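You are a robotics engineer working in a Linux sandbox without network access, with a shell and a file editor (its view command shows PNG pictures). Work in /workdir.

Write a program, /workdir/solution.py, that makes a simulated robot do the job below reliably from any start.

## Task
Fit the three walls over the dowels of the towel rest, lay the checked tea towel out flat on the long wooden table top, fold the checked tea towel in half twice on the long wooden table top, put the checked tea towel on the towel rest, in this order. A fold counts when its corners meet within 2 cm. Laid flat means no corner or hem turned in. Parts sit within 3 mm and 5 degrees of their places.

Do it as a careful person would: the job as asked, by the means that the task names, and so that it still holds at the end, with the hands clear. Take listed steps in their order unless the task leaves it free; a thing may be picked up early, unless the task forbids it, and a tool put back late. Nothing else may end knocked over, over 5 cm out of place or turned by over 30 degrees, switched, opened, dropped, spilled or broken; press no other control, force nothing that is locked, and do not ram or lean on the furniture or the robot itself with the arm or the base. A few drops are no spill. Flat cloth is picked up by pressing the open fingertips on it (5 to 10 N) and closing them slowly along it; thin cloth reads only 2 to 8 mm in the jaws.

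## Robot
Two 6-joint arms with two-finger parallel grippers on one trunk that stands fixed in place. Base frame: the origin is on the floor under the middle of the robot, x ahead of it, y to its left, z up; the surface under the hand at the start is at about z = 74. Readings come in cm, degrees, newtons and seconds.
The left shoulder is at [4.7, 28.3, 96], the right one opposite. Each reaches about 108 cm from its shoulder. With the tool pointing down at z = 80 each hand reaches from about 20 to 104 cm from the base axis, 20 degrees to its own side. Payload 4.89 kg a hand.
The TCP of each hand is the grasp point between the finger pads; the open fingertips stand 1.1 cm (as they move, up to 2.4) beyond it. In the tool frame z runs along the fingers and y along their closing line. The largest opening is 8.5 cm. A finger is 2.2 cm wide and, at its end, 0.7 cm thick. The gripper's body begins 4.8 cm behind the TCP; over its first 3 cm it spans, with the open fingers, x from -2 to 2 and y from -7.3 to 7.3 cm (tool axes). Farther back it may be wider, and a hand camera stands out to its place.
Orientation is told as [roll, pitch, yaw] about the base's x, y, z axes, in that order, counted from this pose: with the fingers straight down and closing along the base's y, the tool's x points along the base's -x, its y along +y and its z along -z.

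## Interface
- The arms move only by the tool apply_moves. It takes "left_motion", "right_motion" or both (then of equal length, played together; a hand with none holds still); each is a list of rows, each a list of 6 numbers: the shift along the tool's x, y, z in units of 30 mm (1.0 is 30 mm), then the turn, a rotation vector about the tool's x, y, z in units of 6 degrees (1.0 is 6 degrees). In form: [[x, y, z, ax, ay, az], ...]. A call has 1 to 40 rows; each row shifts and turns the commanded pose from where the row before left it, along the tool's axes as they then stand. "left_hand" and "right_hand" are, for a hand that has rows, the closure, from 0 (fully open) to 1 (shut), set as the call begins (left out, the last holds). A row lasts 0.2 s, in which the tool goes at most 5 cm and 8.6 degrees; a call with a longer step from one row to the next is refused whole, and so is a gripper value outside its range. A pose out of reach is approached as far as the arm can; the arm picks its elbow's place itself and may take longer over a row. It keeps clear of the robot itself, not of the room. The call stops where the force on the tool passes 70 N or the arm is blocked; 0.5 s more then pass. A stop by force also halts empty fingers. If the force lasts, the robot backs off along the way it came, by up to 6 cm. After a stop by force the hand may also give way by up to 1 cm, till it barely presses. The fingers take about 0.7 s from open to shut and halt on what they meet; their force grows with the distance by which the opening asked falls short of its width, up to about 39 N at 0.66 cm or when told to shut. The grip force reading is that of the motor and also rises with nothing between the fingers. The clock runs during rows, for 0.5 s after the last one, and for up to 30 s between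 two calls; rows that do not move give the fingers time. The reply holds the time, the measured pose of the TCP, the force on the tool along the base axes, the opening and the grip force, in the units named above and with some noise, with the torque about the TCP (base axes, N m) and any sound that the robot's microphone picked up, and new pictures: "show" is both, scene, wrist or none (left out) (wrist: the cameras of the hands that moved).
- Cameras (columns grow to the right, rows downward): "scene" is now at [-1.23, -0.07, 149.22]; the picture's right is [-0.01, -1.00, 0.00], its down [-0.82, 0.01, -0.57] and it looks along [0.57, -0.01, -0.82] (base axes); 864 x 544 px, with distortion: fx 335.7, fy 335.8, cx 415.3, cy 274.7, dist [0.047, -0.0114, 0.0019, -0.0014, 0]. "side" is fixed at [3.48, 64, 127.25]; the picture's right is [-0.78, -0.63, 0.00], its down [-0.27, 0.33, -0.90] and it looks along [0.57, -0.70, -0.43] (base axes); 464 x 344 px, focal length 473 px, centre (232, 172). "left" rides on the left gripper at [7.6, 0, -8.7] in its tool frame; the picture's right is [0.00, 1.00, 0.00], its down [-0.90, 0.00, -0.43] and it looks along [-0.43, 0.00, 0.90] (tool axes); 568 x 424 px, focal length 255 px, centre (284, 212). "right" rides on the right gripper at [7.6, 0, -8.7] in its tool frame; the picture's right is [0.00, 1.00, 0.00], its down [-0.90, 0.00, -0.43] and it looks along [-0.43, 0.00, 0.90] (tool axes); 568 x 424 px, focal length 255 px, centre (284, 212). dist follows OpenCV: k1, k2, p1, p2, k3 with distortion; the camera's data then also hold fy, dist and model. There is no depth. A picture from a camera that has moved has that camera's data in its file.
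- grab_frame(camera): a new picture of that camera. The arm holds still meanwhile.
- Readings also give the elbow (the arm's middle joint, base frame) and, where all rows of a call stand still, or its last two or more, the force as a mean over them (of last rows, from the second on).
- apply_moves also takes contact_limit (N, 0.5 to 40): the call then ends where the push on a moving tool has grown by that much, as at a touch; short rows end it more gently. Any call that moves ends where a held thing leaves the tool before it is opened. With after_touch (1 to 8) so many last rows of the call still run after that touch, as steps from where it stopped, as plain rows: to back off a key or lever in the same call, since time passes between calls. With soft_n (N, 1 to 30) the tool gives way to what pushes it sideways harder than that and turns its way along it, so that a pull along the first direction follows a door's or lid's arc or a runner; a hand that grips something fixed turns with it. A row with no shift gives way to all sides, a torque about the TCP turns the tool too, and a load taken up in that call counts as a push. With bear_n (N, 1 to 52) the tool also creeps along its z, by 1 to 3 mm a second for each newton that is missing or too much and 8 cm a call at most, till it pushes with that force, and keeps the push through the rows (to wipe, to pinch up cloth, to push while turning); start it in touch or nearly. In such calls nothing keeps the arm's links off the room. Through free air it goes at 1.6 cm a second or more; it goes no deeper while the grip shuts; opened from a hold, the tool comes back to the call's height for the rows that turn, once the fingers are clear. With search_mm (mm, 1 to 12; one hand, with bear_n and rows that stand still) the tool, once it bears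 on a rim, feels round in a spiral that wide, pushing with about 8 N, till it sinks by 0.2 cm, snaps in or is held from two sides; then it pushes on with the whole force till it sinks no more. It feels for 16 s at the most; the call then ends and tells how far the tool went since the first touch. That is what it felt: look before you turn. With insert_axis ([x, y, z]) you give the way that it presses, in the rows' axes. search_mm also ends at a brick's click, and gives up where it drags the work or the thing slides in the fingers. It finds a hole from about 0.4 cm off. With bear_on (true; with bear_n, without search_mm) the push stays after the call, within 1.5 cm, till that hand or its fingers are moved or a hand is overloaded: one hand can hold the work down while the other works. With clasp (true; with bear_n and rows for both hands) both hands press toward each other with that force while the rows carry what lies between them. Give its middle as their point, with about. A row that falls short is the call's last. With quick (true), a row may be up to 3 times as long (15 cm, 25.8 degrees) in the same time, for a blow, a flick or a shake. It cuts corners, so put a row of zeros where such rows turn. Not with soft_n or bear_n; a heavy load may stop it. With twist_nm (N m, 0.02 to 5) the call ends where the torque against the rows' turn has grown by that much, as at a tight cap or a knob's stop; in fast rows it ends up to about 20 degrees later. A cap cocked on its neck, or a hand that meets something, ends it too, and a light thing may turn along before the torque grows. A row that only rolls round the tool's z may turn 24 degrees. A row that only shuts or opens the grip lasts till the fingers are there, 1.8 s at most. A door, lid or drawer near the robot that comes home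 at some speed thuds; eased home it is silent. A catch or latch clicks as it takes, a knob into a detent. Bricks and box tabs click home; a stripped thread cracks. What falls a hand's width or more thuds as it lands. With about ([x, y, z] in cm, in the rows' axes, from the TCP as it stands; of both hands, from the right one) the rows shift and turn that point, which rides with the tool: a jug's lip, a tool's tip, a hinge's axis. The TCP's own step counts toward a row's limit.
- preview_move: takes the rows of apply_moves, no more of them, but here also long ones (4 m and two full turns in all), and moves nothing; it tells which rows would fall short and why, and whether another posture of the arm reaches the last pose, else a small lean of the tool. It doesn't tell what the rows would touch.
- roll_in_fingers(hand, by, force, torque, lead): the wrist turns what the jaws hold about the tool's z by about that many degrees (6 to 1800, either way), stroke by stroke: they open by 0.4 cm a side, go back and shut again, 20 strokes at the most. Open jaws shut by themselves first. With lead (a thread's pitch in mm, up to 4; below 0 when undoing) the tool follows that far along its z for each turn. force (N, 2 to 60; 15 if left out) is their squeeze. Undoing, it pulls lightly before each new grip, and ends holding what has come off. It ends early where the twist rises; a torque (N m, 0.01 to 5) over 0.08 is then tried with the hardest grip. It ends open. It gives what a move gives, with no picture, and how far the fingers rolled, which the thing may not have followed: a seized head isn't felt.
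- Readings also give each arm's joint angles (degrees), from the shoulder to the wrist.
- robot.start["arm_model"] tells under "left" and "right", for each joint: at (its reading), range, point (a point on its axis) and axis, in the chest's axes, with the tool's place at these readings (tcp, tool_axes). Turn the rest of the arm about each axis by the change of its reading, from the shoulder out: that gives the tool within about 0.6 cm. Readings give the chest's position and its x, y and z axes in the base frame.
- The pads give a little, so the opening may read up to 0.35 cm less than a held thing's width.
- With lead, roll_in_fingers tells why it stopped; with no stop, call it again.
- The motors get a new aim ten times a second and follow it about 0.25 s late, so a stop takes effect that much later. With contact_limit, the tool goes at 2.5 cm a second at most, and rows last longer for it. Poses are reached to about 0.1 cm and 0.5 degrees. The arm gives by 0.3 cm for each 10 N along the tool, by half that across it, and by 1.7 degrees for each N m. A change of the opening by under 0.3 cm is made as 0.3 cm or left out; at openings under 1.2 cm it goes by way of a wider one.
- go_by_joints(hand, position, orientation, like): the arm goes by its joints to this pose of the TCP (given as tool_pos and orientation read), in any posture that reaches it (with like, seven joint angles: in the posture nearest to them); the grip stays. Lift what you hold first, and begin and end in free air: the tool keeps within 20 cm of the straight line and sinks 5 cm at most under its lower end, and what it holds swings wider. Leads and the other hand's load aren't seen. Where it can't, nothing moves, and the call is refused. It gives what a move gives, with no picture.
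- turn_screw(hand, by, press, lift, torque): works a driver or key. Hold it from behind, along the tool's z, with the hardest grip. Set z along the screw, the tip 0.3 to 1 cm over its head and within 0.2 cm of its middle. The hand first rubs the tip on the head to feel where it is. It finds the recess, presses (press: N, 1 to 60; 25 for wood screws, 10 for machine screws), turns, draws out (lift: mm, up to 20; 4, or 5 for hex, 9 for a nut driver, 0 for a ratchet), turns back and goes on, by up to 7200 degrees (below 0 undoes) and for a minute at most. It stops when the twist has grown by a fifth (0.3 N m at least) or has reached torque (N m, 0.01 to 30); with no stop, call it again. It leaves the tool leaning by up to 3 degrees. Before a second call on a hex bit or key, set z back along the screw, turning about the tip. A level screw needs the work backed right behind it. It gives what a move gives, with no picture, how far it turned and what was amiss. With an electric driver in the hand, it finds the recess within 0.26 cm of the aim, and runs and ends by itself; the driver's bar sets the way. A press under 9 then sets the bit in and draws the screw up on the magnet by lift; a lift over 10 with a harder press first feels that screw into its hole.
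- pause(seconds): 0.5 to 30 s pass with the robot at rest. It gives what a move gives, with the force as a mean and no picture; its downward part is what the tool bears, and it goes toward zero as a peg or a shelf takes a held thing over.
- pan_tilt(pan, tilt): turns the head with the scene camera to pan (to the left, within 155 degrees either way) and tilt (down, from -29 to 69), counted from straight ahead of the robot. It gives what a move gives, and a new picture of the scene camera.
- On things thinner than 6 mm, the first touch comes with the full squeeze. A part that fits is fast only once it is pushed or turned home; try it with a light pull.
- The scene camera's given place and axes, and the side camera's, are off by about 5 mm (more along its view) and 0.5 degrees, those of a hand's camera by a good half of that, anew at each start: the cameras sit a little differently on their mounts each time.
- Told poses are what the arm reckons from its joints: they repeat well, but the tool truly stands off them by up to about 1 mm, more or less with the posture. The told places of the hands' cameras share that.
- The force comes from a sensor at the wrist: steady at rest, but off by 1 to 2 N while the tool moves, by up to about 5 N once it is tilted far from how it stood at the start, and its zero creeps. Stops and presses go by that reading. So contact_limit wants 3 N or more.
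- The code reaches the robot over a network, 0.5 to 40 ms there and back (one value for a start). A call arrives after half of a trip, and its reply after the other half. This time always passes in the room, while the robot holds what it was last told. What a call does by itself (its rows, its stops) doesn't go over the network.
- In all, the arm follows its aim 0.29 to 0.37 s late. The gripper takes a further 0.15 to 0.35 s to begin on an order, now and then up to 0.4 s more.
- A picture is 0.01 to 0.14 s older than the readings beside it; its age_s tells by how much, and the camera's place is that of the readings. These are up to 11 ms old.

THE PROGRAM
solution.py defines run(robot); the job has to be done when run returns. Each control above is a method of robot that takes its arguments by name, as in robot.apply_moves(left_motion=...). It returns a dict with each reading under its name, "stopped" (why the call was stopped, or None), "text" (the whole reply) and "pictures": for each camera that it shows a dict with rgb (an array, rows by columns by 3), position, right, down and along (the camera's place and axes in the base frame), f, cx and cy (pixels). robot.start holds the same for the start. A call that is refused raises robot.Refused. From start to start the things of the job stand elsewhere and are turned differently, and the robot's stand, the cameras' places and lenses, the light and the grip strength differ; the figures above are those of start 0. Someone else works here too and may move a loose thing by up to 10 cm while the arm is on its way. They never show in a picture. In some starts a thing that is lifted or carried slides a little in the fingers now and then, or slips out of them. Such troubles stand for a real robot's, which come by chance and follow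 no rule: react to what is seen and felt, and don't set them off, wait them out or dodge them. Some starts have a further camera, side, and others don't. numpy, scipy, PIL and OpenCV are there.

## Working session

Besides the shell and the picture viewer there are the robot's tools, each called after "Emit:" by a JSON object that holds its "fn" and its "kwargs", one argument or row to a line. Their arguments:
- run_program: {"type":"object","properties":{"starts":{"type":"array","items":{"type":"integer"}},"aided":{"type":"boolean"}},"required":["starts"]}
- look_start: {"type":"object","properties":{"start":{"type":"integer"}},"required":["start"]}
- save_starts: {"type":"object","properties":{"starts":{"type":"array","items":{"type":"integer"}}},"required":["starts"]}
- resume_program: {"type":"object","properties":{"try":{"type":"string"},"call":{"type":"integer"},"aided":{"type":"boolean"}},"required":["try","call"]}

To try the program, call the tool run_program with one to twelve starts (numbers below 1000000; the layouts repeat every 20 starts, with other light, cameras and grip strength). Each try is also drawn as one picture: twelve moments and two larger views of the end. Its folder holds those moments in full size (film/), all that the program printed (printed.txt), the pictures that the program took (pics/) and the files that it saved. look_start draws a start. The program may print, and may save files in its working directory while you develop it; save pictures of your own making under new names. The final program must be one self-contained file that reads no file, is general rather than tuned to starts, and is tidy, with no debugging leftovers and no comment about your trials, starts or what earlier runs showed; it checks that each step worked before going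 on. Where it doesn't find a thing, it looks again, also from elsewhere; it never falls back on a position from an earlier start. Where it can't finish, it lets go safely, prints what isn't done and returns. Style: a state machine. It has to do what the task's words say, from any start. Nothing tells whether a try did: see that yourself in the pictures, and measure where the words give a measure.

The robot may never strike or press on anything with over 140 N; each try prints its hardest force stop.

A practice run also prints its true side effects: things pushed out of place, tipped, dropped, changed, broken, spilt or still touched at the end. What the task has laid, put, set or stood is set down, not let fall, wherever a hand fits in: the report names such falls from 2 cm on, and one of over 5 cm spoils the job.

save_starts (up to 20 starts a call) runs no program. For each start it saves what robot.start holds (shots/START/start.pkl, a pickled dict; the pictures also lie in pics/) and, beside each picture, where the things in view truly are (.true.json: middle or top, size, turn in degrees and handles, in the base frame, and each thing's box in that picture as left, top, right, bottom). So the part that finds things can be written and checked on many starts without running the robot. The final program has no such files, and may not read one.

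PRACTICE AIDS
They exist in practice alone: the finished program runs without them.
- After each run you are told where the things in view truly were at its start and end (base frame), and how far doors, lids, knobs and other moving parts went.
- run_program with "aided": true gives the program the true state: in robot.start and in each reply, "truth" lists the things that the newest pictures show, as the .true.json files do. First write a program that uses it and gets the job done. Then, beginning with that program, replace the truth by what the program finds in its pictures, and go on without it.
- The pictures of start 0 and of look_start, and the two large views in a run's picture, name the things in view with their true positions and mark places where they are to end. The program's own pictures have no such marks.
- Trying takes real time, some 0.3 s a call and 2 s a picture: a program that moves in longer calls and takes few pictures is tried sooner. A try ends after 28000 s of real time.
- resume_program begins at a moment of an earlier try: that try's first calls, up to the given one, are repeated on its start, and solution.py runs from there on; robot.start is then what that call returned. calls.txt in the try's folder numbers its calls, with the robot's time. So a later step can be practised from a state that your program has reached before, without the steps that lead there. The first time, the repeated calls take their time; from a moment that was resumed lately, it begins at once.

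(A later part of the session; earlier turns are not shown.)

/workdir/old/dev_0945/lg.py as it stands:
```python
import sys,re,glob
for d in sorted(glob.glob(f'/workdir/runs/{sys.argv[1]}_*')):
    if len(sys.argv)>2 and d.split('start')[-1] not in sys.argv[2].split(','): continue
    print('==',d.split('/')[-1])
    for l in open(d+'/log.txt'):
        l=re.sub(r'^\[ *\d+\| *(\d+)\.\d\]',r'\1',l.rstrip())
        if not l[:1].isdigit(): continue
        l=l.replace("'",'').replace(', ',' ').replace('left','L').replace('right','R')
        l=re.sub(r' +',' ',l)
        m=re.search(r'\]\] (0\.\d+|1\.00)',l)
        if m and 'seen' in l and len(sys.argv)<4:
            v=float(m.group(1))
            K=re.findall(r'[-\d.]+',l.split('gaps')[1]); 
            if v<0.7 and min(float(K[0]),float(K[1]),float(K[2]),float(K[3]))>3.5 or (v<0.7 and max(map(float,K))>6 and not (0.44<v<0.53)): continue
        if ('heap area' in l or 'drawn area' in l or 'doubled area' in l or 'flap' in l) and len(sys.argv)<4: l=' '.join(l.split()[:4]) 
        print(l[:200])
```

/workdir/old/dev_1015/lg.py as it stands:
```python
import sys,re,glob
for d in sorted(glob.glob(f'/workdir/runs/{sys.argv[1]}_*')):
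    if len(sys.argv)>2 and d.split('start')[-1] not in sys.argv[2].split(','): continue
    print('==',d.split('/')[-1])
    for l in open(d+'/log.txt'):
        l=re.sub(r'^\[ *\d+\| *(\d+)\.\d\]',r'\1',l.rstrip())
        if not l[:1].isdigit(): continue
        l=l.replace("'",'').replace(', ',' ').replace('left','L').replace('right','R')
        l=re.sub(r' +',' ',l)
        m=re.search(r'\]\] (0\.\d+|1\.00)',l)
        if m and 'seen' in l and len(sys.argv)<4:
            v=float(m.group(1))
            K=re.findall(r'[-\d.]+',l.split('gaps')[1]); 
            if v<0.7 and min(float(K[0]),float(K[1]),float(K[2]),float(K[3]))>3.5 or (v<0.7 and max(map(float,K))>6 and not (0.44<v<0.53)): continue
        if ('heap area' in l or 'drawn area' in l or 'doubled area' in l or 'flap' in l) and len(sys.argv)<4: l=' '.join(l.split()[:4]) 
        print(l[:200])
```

```bash
cd /workdir && python3 dev/lg.py 044 | head -400
```

```text
== 044_start81
 ins-0.0 | shift [ 27.45 -26.26 89.19] 1.60 0 0.00 2.80 [ 0.04 0.02 -0.08 -0.24 -0.15 0. ] | closed 1.60 [-0.8 -1.5 5.1] ins1.6 | searched [ 0.09 -0.2 -0.06 -0.07 0.5 -0.19] [ 0. -0.2 1.9] | shift [ 22.69 -29.69 90. ] 1.60 0 0.00 2.80 [-0.09 0.03 -0.04 -0.33 -0.05 0.16] | closed 1.60 [-0.2 -1.4 -1.1] ins-0.0 | open 0.23 | 19.2x18.2 d6.5 a277
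244 draw_out | pL0.49 | open 0.39 | 31.4x21.5 d9.4 a476
281 double_over | pL0.59 | phR0.23 | span 53.18 | open 0.58 | 21.9x47.5 d10.9 a710
355 open_out | flap 32.254265 23.49 | phL0.2 R0.0 | pR0.23 | span 39.46 | open 0.89 | 26.2x43.5 d1.7
417 lay_again | side 1 trailing -1 [[0 0] [2 2]] | pR0.23 L0.29 | span 42.49 | open 0.95 | 28.6x43.9 d2.4 a1207
464 lay_again | side -1 trailing -1 [[2 2] [0 2]] | pR0.29 L0.23 | span 43.58 | open 0.92 | 26.3x44.4 d2.7 a1136
512 lay_again | side -1 trailing 1 [[2 0] [0 0]] | pR0.29 L0.23 | span 39.41 | open 0.93 | 27.9x44.3 d2.4 a1157
560 smooth | short L [ 32.18 45.83 79.7 -42.5 0.27 0.29] [ 32.12 45.8 77.3 -42.71 0. 0. ]
565 SETBACK smooth the L hands move ended early: out of reach | open 0.93 | 28.0x44.3 d2.5 a1162
576 smooth | short L [ 32.07 45.73 79.95 -42.4 -0.23 0.34] [ 32.05 45.77 77.3 -42.46 0. 0. ]
581 SETBACK smooth the L hands move ended early: out of reach | open 0.93 | 28.0x44.3 d2.5 a1158
591 lay_again | side 1 trailing 1 [[2 2] [2 2]] | pR0.23 L0.29 | span 42.58 | open 0.92 | 26.2x44.4 d0.8
638 lay_again | side -1 trailing -1 [[2 2] [0 0]] | pR0.29 L0.0 | pL0.29 | span 43.11 | open 0.92 | 26.8x44.3 d1.6
701 draw_out | pL0.23 | open 0.44 | 15.7x43.9 d7.2 a509
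744 double_over | pL0.29 | pR0.36 | span 43.15 | open 0.40 | 16.6x48.5 d13.6 a456
820 draw_out | phL0.23
852 give_up
857 clear_hands
== 044_start83
 ins0.0 ins1.7 | searched [-0.03 -0.31 -0.01 -0.47 0.25 -0.53] [-0.4 -0.2 1.2] ins0.0 | open 0.26 | 20.7x21.3 d7.0 a319
178 draw_out | pL0.35 | open 0.32 | 13.1x39.6 d6.2 a389
214 double_over | phL1.15 | pR0.33 | span 53.25 | open 0.47 | 22.0x48.9 d15.9 a545
289 open_out | flap -33.779366 23.06 | phL0.0 R0.25 | pL0.28 | span 38.86 | open 0.83 | 28.6x41.0 d5.5 a1043
351 lay_again | side 1 trailing -1 [[0 2] [1 2]] | pR0.47 L0.15 | pL0.33 | span 36.11 | open 0.77 | 26.5x41.2 d6.1 a957
409 lay_again | side -1 trailing -1 [[0 2] [1 0]] | pR0.28 L0.25 | span 41.10 | open 0.91 | 26.6x44.0 d1.1
455 smooth | brushed R | slack 0.52
482 SETBACK smooth the towel is not where it was seen | open 0.95 | 26.9x44.6 d1.1
491 lay_again | side 1 trailing 1 [[0 2] [2 2]] | pR0.28 L0.28 | span 42.68 | open 0.97 | 29.0x44.5 d2.2 a1245
537 lay_again | side -1 trailing -1 [[0 2] [0 0]] | pR0.28 L0.28 | span 41.02 | open 0.99 | 29.2x44.5 d3.1 a1258
582 lay_again | side 1 trailing 1 [[0 2] [2 2]] | pR0.28 L0.28 | span 43.94 | open 0.98 | 29.1x44.1 d2.2 a1251
629 draw_out | pL0.25 | open 0.47 | 19.1x41.0 d7.4 a562
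663 double_over | phL0.33 | pR0.25 | span 52.47 | open 0.53 | 20.9x48.9 d12.1 a633
738 open_out | flap 33.21405 21.27 | phL0.25 R0.25 | span 39.66
775 SETBACK open_out the towel slipped out of the fingers | open 0.92 | 28.4x43.6 d3.1 a1167
787 lay_again | side -1 trailing -1 [[2 0] [0 2]] | pR0.28 L0.28 | span 41.09 | open 0.99 | 28.9x44.2 d2.6 a1252
833 lay_again | side 1 trailing 1 [[2 0] [2 2]] | pR0.25 L0.25 | span 43.36
872 give_up
877 clear_hands
== 044_start86
 ins0.0 ins0.0 ins0.0 | open 0.27 | 20.1x21.0 d6.3 a326
168 draw_out | pL0.15 | pL0.24 | open 0.25 | 12.8x32.2 d4.9 a304
216 double_over | pL0.28 | pR0.28 | span 48.44 | open 0.54 | 21.5x45.6 d10.5 a665
289 open_out | flap 37.05603 21.93 | phL0.32 R0.24 | span 36.53 | open 0.80 | 28.2x38.0 d1.8
345 lay_again | side -1 trailing -1 [[2 2] [2 2]] | pR0.24 L0.99 | span 38.50 | open 0.91 | 29.2x42.4 d5.9 a1152
391 lay_again | side -1 trailing 1 [[0 2] [2 1]]
403 SETBACK lay_again the fingers jammed on the table | open 0.91 | 29.3x42.4 d5.5 a1164
414 lay_again | side -1 trailing 1 [[0 2] [2 0]] | pR0.24 L0.28 | span 42.82 | open 0.93 | 26.1x44.4 d1.1
462 lay_again | side 1 trailing 1 [[0 0] [2 2]] | pR0.24 L0.28 | span 42.93 | open 0.99 | 29.1x44.2 d1.3
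509 smooth | slack 0.80 | slack 0.74 | open 1.00 | 29.5x44.6 d1.8
538 smooth | brushed L
551 SETBACK smooth the towel is not where it was seen | open 1.00 | 29.4x44.2 d3.0 a1276
560 lay_again | side -1 trailing -1 [[2 2] [2 0]] | pR0.28 L0.28 | span 42.96 | open 0.92 | 26.3x44.4 d2.5 a1131
606 draw_out | pL0.32 | open 0.38 | 14.7x40.7 d6.2 a432
644 double_over | pL0.36 | pR0.28 | span 51.38 | open 0.58 | 21.1x47.7 d10.8 a694
718 open_out | flap -32.111374 19.73 | phL0.0 R0.24 | pL0.24 | span 35.49 | open 0.86 | 27.8x40.7 d2.0
775 lay_again | side -1 trailing -1 [[2 2] [2 0]] | pR0.24 L0.24 | span 39.45 | open 0.94 | 28.8x44.1 d2.4 a1226
822 lay_again | side 1 trailing 1 [[0 1] [2 2]] | pR0.24 L0.28 | span 43.18
860 give_up
866 clear_hands
== 044_start90
82 SETBACK fit_wall the R hands move ended early: stopped in row 7 (R hand): the held thing L the tool; the commanded pose is now the | face 0.0862356 3.60 | face 0.03 1.60 | stray long [ 65.66 -19.31 87. ] upR [array([ 65.76 -19.32 85.5 ])] [(l [65.9 -19.3 74.8] -94.0 90) (s [58.5 -27.5 75.8] -89.0 0) (s [52.4 -21.6 75.8]  | shift [ 65.76 -19.32 85.5 ] 3.60 0 0.95 5.90 [ 0.02 -0.03 0.66 -0.2 0.12 0.29] | closed 3.61 [-1.4 -0.3 2.5] | handover 1.63 3.61 [0.5 5.3 0.8] [-2.7 -4.9 1.5] ins-0.0 ins0.0 ins0.0 | open 0.23 | 18.8x19.0 d5.1 a282
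253 draw_out | pL0.49 | open 0.36 | 19.6x29.5 d6.9 a445
288 double_over | pL0.3 | pR0.23 | span 53.81 | open 0.57 | 20.9x47.7 d11.2 a671
364 open_out | flap -30.25467 20.97 | phL0.19 R0.23 | span 39.94 | open 0.94 | 28.7x43.3 d2.4 a1190
417 lay_again | side -1 trailing -1 [[2 2] [0 2]] | pR0.23 L0.0 | pL0.23 | span 42.54 | open 0.98 | 28.6x44.0 d1.0
475 smooth | slack 1.83 | slack 0.73 | open 1.00 | 29.2x44.3 d0.8
510 fold_across | pR0.27 L0.23 | open 0.50 gaps [0.2, 0.6] | 29.5x21.9 d1.0
549 fold_along | pR0.53 | squeezed 0.42 30.90 | open 0.27 MAXGAP 1.8 | 15.1x22.1 d0.7
612 put_on_rest | pR0.34 | squeezed 0.34 30.60 | over [[99.2 -6.9 83.1] [99.7 -6.7 84.2] [96.8 -6.1 83.5] [97.3 -7.0 82.7]] 0.09 97.20 gaps [1.2 1.3 1.9 3.0 2.6 2.8] | open 0.26 MAXGAP 3.0 | 15.3x22.4 d0.9
665 clear_hands
== 044_start97
 ins-0.0 ins0.0 ins0.0 | open 0.29 | 20.4x20.8 d3.9 a359
172 draw_out | pL0.27 | open 0.34 | 16.6x36.6 d6.6 a398
210 double_over | pL0.23 | pR0.27 | span 38.53 | open 0.79 | 24.4x42.9 d3.4 a990
282 lay_again | side -1 trailing -1 [[2 0] [0 2]] | pR0.23 L0.39 | span 40.17 | open 0.72 | 21.8x43.6 d3.4 a881
324 lay_again | side -1 trailing 1 [[2 0] [0 0]] | pR1.21 L0.27 | span 41.61 | open 0.73 | 20.6x44.5 d2.3 a851
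369 lay_again | side -1 trailing 1 [[1 0] [0 0]] | pR0.16 L0.35 | pR0.43 | span 42.51 | open 0.64 | 18.3x44.6 d2.4 a777
429 lay_again | side -1 trailing 1 [[0 2] [0 0]] | pR1.21 L0.43 | span 42.39 | open 0.71 | 20.9x44.8 d3.0 a887
473 lay_again | side 1 trailing 1 [[0 2] [0 2]] | pR0.27 L0.27 | span 39.64 | open 0.97 | 29.1x44.2 d3.0 a1236
518 draw_out | pL0.23 | open 0.37 | 18.0x36.8 d9.5 a443
554 double_over | pL0.31 | phR0.23 | span 49.11 | open 0.56 | 21.6x46.5 d12.6 a670
626 open_out | flap -44.52426 20.34 | phL0.0 R0.23 | pL0.97 | span 37.71 | open 0.89 | 28.1x42.8 d2.7 a1132
687 lay_again | side -1 trailing -1 [[2 2] [0 2]] | pR0.27 L0.23 | span 43.04 | open 1.00 | 28.9x44.2 d1.2
732 smooth | brushed R | slack 0.73 | slack 0.92 | open 1.00 | 29.4x44.5 d0.7
770 fold_across | pR0.23 L0.27 | open 0.50 gaps [0.6, 1.6] | 29.7x22.2 d0.6
805 fold_along | pR0.39 | squeezed 0.47 33.00
851 give_up
860 clear_hands
== 044_start98
 ins-0.0 ins-0.0 ins-0.0 | open 0.27 | 19.3x19.8 d4.3 a308
166 draw_out | pL0.44 | open 0.32 | 17.2x34.4 d8.7 a386
198 double_over | pL0.32 | pR1.04 | span 53.19 | open 0.56 | 21.4x46.7 d9.6 a686
272 open_out | flap -27.639984 19.44 | phL0.28 R0.24 | span 40.36 | open 0.94 | 28.6x43.6 d1.9
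321 smooth | slack 1.48 | slack 0.60 | open 0.99 | 29.1x44.4 d2.3 a1254
352 smooth | slack 0.72 | slack 1.05 | open 0.99 | 29.2x44.4 d2.4 a1263
384 lay_again | side -1 trailing -1 [[2 2] [1 2]] | pR0.28 L0.16 | pL0.24 | span 43.53 | open 0.99 | 29.1x44.6 d2.9 a1256
441 lay_again | side 1 trailing 1 [[0 1] [2 2]] | pR0.24 L0.24 | span 43.57 | open 1.00 | 29.2x44.5 d2.4 a1269
488 lay_again | side -1 trailing -1 [[2 2] [0 2]] | pR0.28 L0.28 | span 43.11 | open 0.94 | 26.7x44.4 d3.1 a1144
534 lay_again | side -1 trailing 1 [[2 0] [0 0]] | pR0.28 L0.24 | span 38.72 | open 0.93 | 26.7x44.3 d1.6
583 lay_again | side 1 trailing 1 [[0 0] [2 2]] | pR0.24 L0.24 | span 43.02 | open 0.99 | 29.3x44.4 d2.8 a1253
634 draw_out | pL0.0 | pL0.28 | open 0.42 | 15.4x44.5 d6.8 a494
683 double_over | pL0.24 | pR0.28 | span 52.65 | open 0.56 | 22.4x47.5 d10.6 a694
760 open_out | flap -34.169693 23.74 | phL0.24 R0.24 | span 40.08 | open 0.90 | 26.2x43.4 d2.0 a1100
807 lay_again | side 1 trailing -1 [[0 0] [0 2]] | pR0.24 L0.24 | span 40.99 | open 0.91 | 26.6x44.0 d1.1
851 give_up
855 clear_hands
```

```bash
cd /workdir && wc -l dev/*.py solution.py && cat dev/job.py
```

```text
    12 dev/build.py
   471 dev/cloth.py
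   112 dev/clothvis.py
   353 dev/core.py
   100 dev/devtools.py
     1 dev/j1.py
   177 dev/job.py
    46 dev/k1.py
     9 dev/last.py
    28 dev/lg.py
    76 dev/mock.py
    20 dev/mont.py
     7 dev/off.py
    19 dev/p1.py
    11 dev/sk.py
     6 dev/sub.py
    26 dev/t_edge.py
    26 dev/t_sheet.py
    19 dev/t_stray.py
    12 dev/w1.py
    37 dev/w2.py
   334 dev/walls.py
   291 dev/wallvis.py
     9 dev/wr.py
    22 dev/x1.py
    30 dev/x2.py
    32 dev/x3.py
    45 dev/x4.py
    17 dev/xlib.py
  1860 solution.py
  4208 total


# ---------------------------------------------------------------- the job

TIME_LIMIT = 3000.0
MOST_FAILURES = 8
STEPS = ("fitting the walls", "laying the towel flat", "the first fold", "the second fold", "putting the towel on the rest")


class Job:
    """The state machine: each state does one thing and returns the state that follows, or None at the end."""

    def __init__(self, robot):
        self.rig = Rig(robot)
        self.joiner = Joiner(self.rig)
        self.folder = self.outline = self.sheet = None
        self.uncalibrated = list(HANDS)
        self.steps_done = self.lays = self.smoothings = 0
        self.after_survey = self.check_laid
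        self.after_setback = self.put_wall_back

    # ---- the walls

    def locate_rest(self):
        if self.joiner.frame is None:
            self.joiner.find_rest()
        return self.calibrate if self.uncalibrated else self.check_walls

    def calibrate(self):
        self.joiner.calibrate_camera(self.uncalibrated[0])
        self.uncalibrated.pop(0)
        return self.locate_rest

    def check_walls(self):
        self.after_setback = self.put_wall_back
        self.joiner.inspect()
        if len(self.joiner.fitted) < len(SEATS):
            self.steps_done, self.after_survey = 0, self.check_laid
            return self.fit_wall
        self.folder = self.folder or Folder(self.rig, self.joiner.frame, self.joiner.edge)
        self.folder.rest = self.joiner.frame
        self.steps_done = max(self.steps_done, 1)
        return self.clear_hands if self.steps_done == len(STEPS) else self.survey

    def fit_wall(self):
        self.joiner.fit_next_wall()
        return self.check_walls

    # ---- judging the towel

    def survey(self):
        self.after_setback = self.put_towel_down
        self.outline = self.folder.survey()
        self.sheet = Sheet(self.outline)
        note("sheet", self.sheet.size, "dent", float(self.sheet.dent), self.sheet.frame, "area", self.outline.area)  # DEV
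        return self.after_survey

    def check_laid(self):
        self.steps_done, self.after_survey = 1, self.check_laid
        if self.smoothings and self.sheet.measures(FLAT, 0.65, 1.8, 1.0):
            self.steps_done = 2
            return self.fold_across
        only_wrinkled = (self.sheet.measures(FLAT, np.array([3.3, 2.0]), 1.8, 3.5)
                         and TURNED_IN not in self.sheet.corner_states(-1) + self.sheet.corner_states(1))
        if self.smoothings < 2 and (only_wrinkled or self.sheet.measures(FLAT, 1.2, 1.8, 1.9)):
            return self.smooth
        if self.lays < 5 and (self.sheet.shows_long_edge(-1) or self.sheet.shows_long_edge(1)):
            return self.lay_again
        return self.draw_out

    def check_half(self):
        if not self.sheet.measures(HALF, 1.2, 1.2, 1.4):
            return self.undo_folds
        self.steps_done = 3
        return self.fold_along

    def check_quarter(self):
        if not self.sheet.measures(QUARTER, 1.2, 0.95, 2.7):
            return self.undo_folds
        self.steps_done = 4
        return self.put_on_rest

    def check_put(self):
        if off_plate(self.folder.rest, self.sheet.corners).max() > 0 or not self.sheet.measures(QUARTER, 1.6, 1.1, 2.9):
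            return self.undo_folds
        self.steps_done = 5
        return self.check_walls

    # ---- handling the towel

    def draw_out(self):
        self.lays = self.smoothings = 0
        self.folder.draw_out(self.folder.handiest_tip(self.outline), 2.5)
        self.after_survey = self.double_over
        return self.survey

    def undo_folds(self):
        """Draws a towel whose layers still lie together out by the corner where they are open."""
        if self.outline.area > 0.55 * TOWEL.prod() or self.sheet.dent > 4:
            return self.check_laid
        self.steps_done, self.after_survey = 1, self.check_laid
        self.folder.draw_out(self.sheet.tips[2], 4.2)
        self.after_survey = self.double_over
        return self.survey

    def double_over(self):
        self.after_survey = self.check_laid
        if self.folder.lay_diagonal(self.outline) > TOWEL[0]:
            self.after_survey = self.open_out
        return self.survey

    def open_out(self):
        self.after_survey = self.check_laid
        self.folder.open_out(self.outline)
        return self.survey

    def lay_again(self):
        self.lays, self.smoothings = self.lays + 1, 0
        self.folder.lay_again(self.sheet)
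        return self.survey

    def smooth(self):
        self.smoothings += 1
        self.folder.smooth(self.sheet)
        return self.survey

    def fold_across(self):
        self.lays = self.smoothings = 0
        self.folder.fold_across(self.sheet)
        self.after_survey = self.check_half
        return self.survey

    def fold_along(self):
        self.folder.fold_along(self.sheet)
        self.after_survey = self.check_quarter
        return self.check_walls

    def put_on_rest(self):
        self.folder.put_on_rest(self.sheet)
        self.after_survey = self.check_put
        return self.survey

    # ---- setbacks and the end

    def put_wall_back(self):
        self.joiner.put_back()
        return self.locate_rest

    def put_towel_down(self):
        self.folder.put_down()
        return self.survey

    def give_up(self):
        self.after_setback()
        return self.clear_hands

    def clear_hands(self):
        self.rig.travel(PARKING, **jaws(HANDS, FULL_OPENING))


def run(robot):
    job, failures = Job(robot), collections.Counter()
    state = job.locate_rest
    while state is not None and failures[job.give_up] + failures[job.clear_hands] < 3:
        if state != job.clear_hands and (max(failures.values(), default=0) >= MOST_FAILURES
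                                         or job.rig.now["time"] > TIME_LIMIT):
            state = job.give_up
        try:
            note("STATE", state.__name__)  # DEV
            following = state()
            failures[state], state = 0, following
        except (Setback, ValueError) as setback:
            print(f"Setback in {state.__name__}: {setback}")
            note("SETBACK", state.__name__, setback); oops(setback)  # DEV
            failures[state] += 1
            state = job.after_setback
    print("Not done: " + ", ".join(STEPS[job.steps_done:]) if job.steps_done < len(STEPS) else "The job is done.")
```

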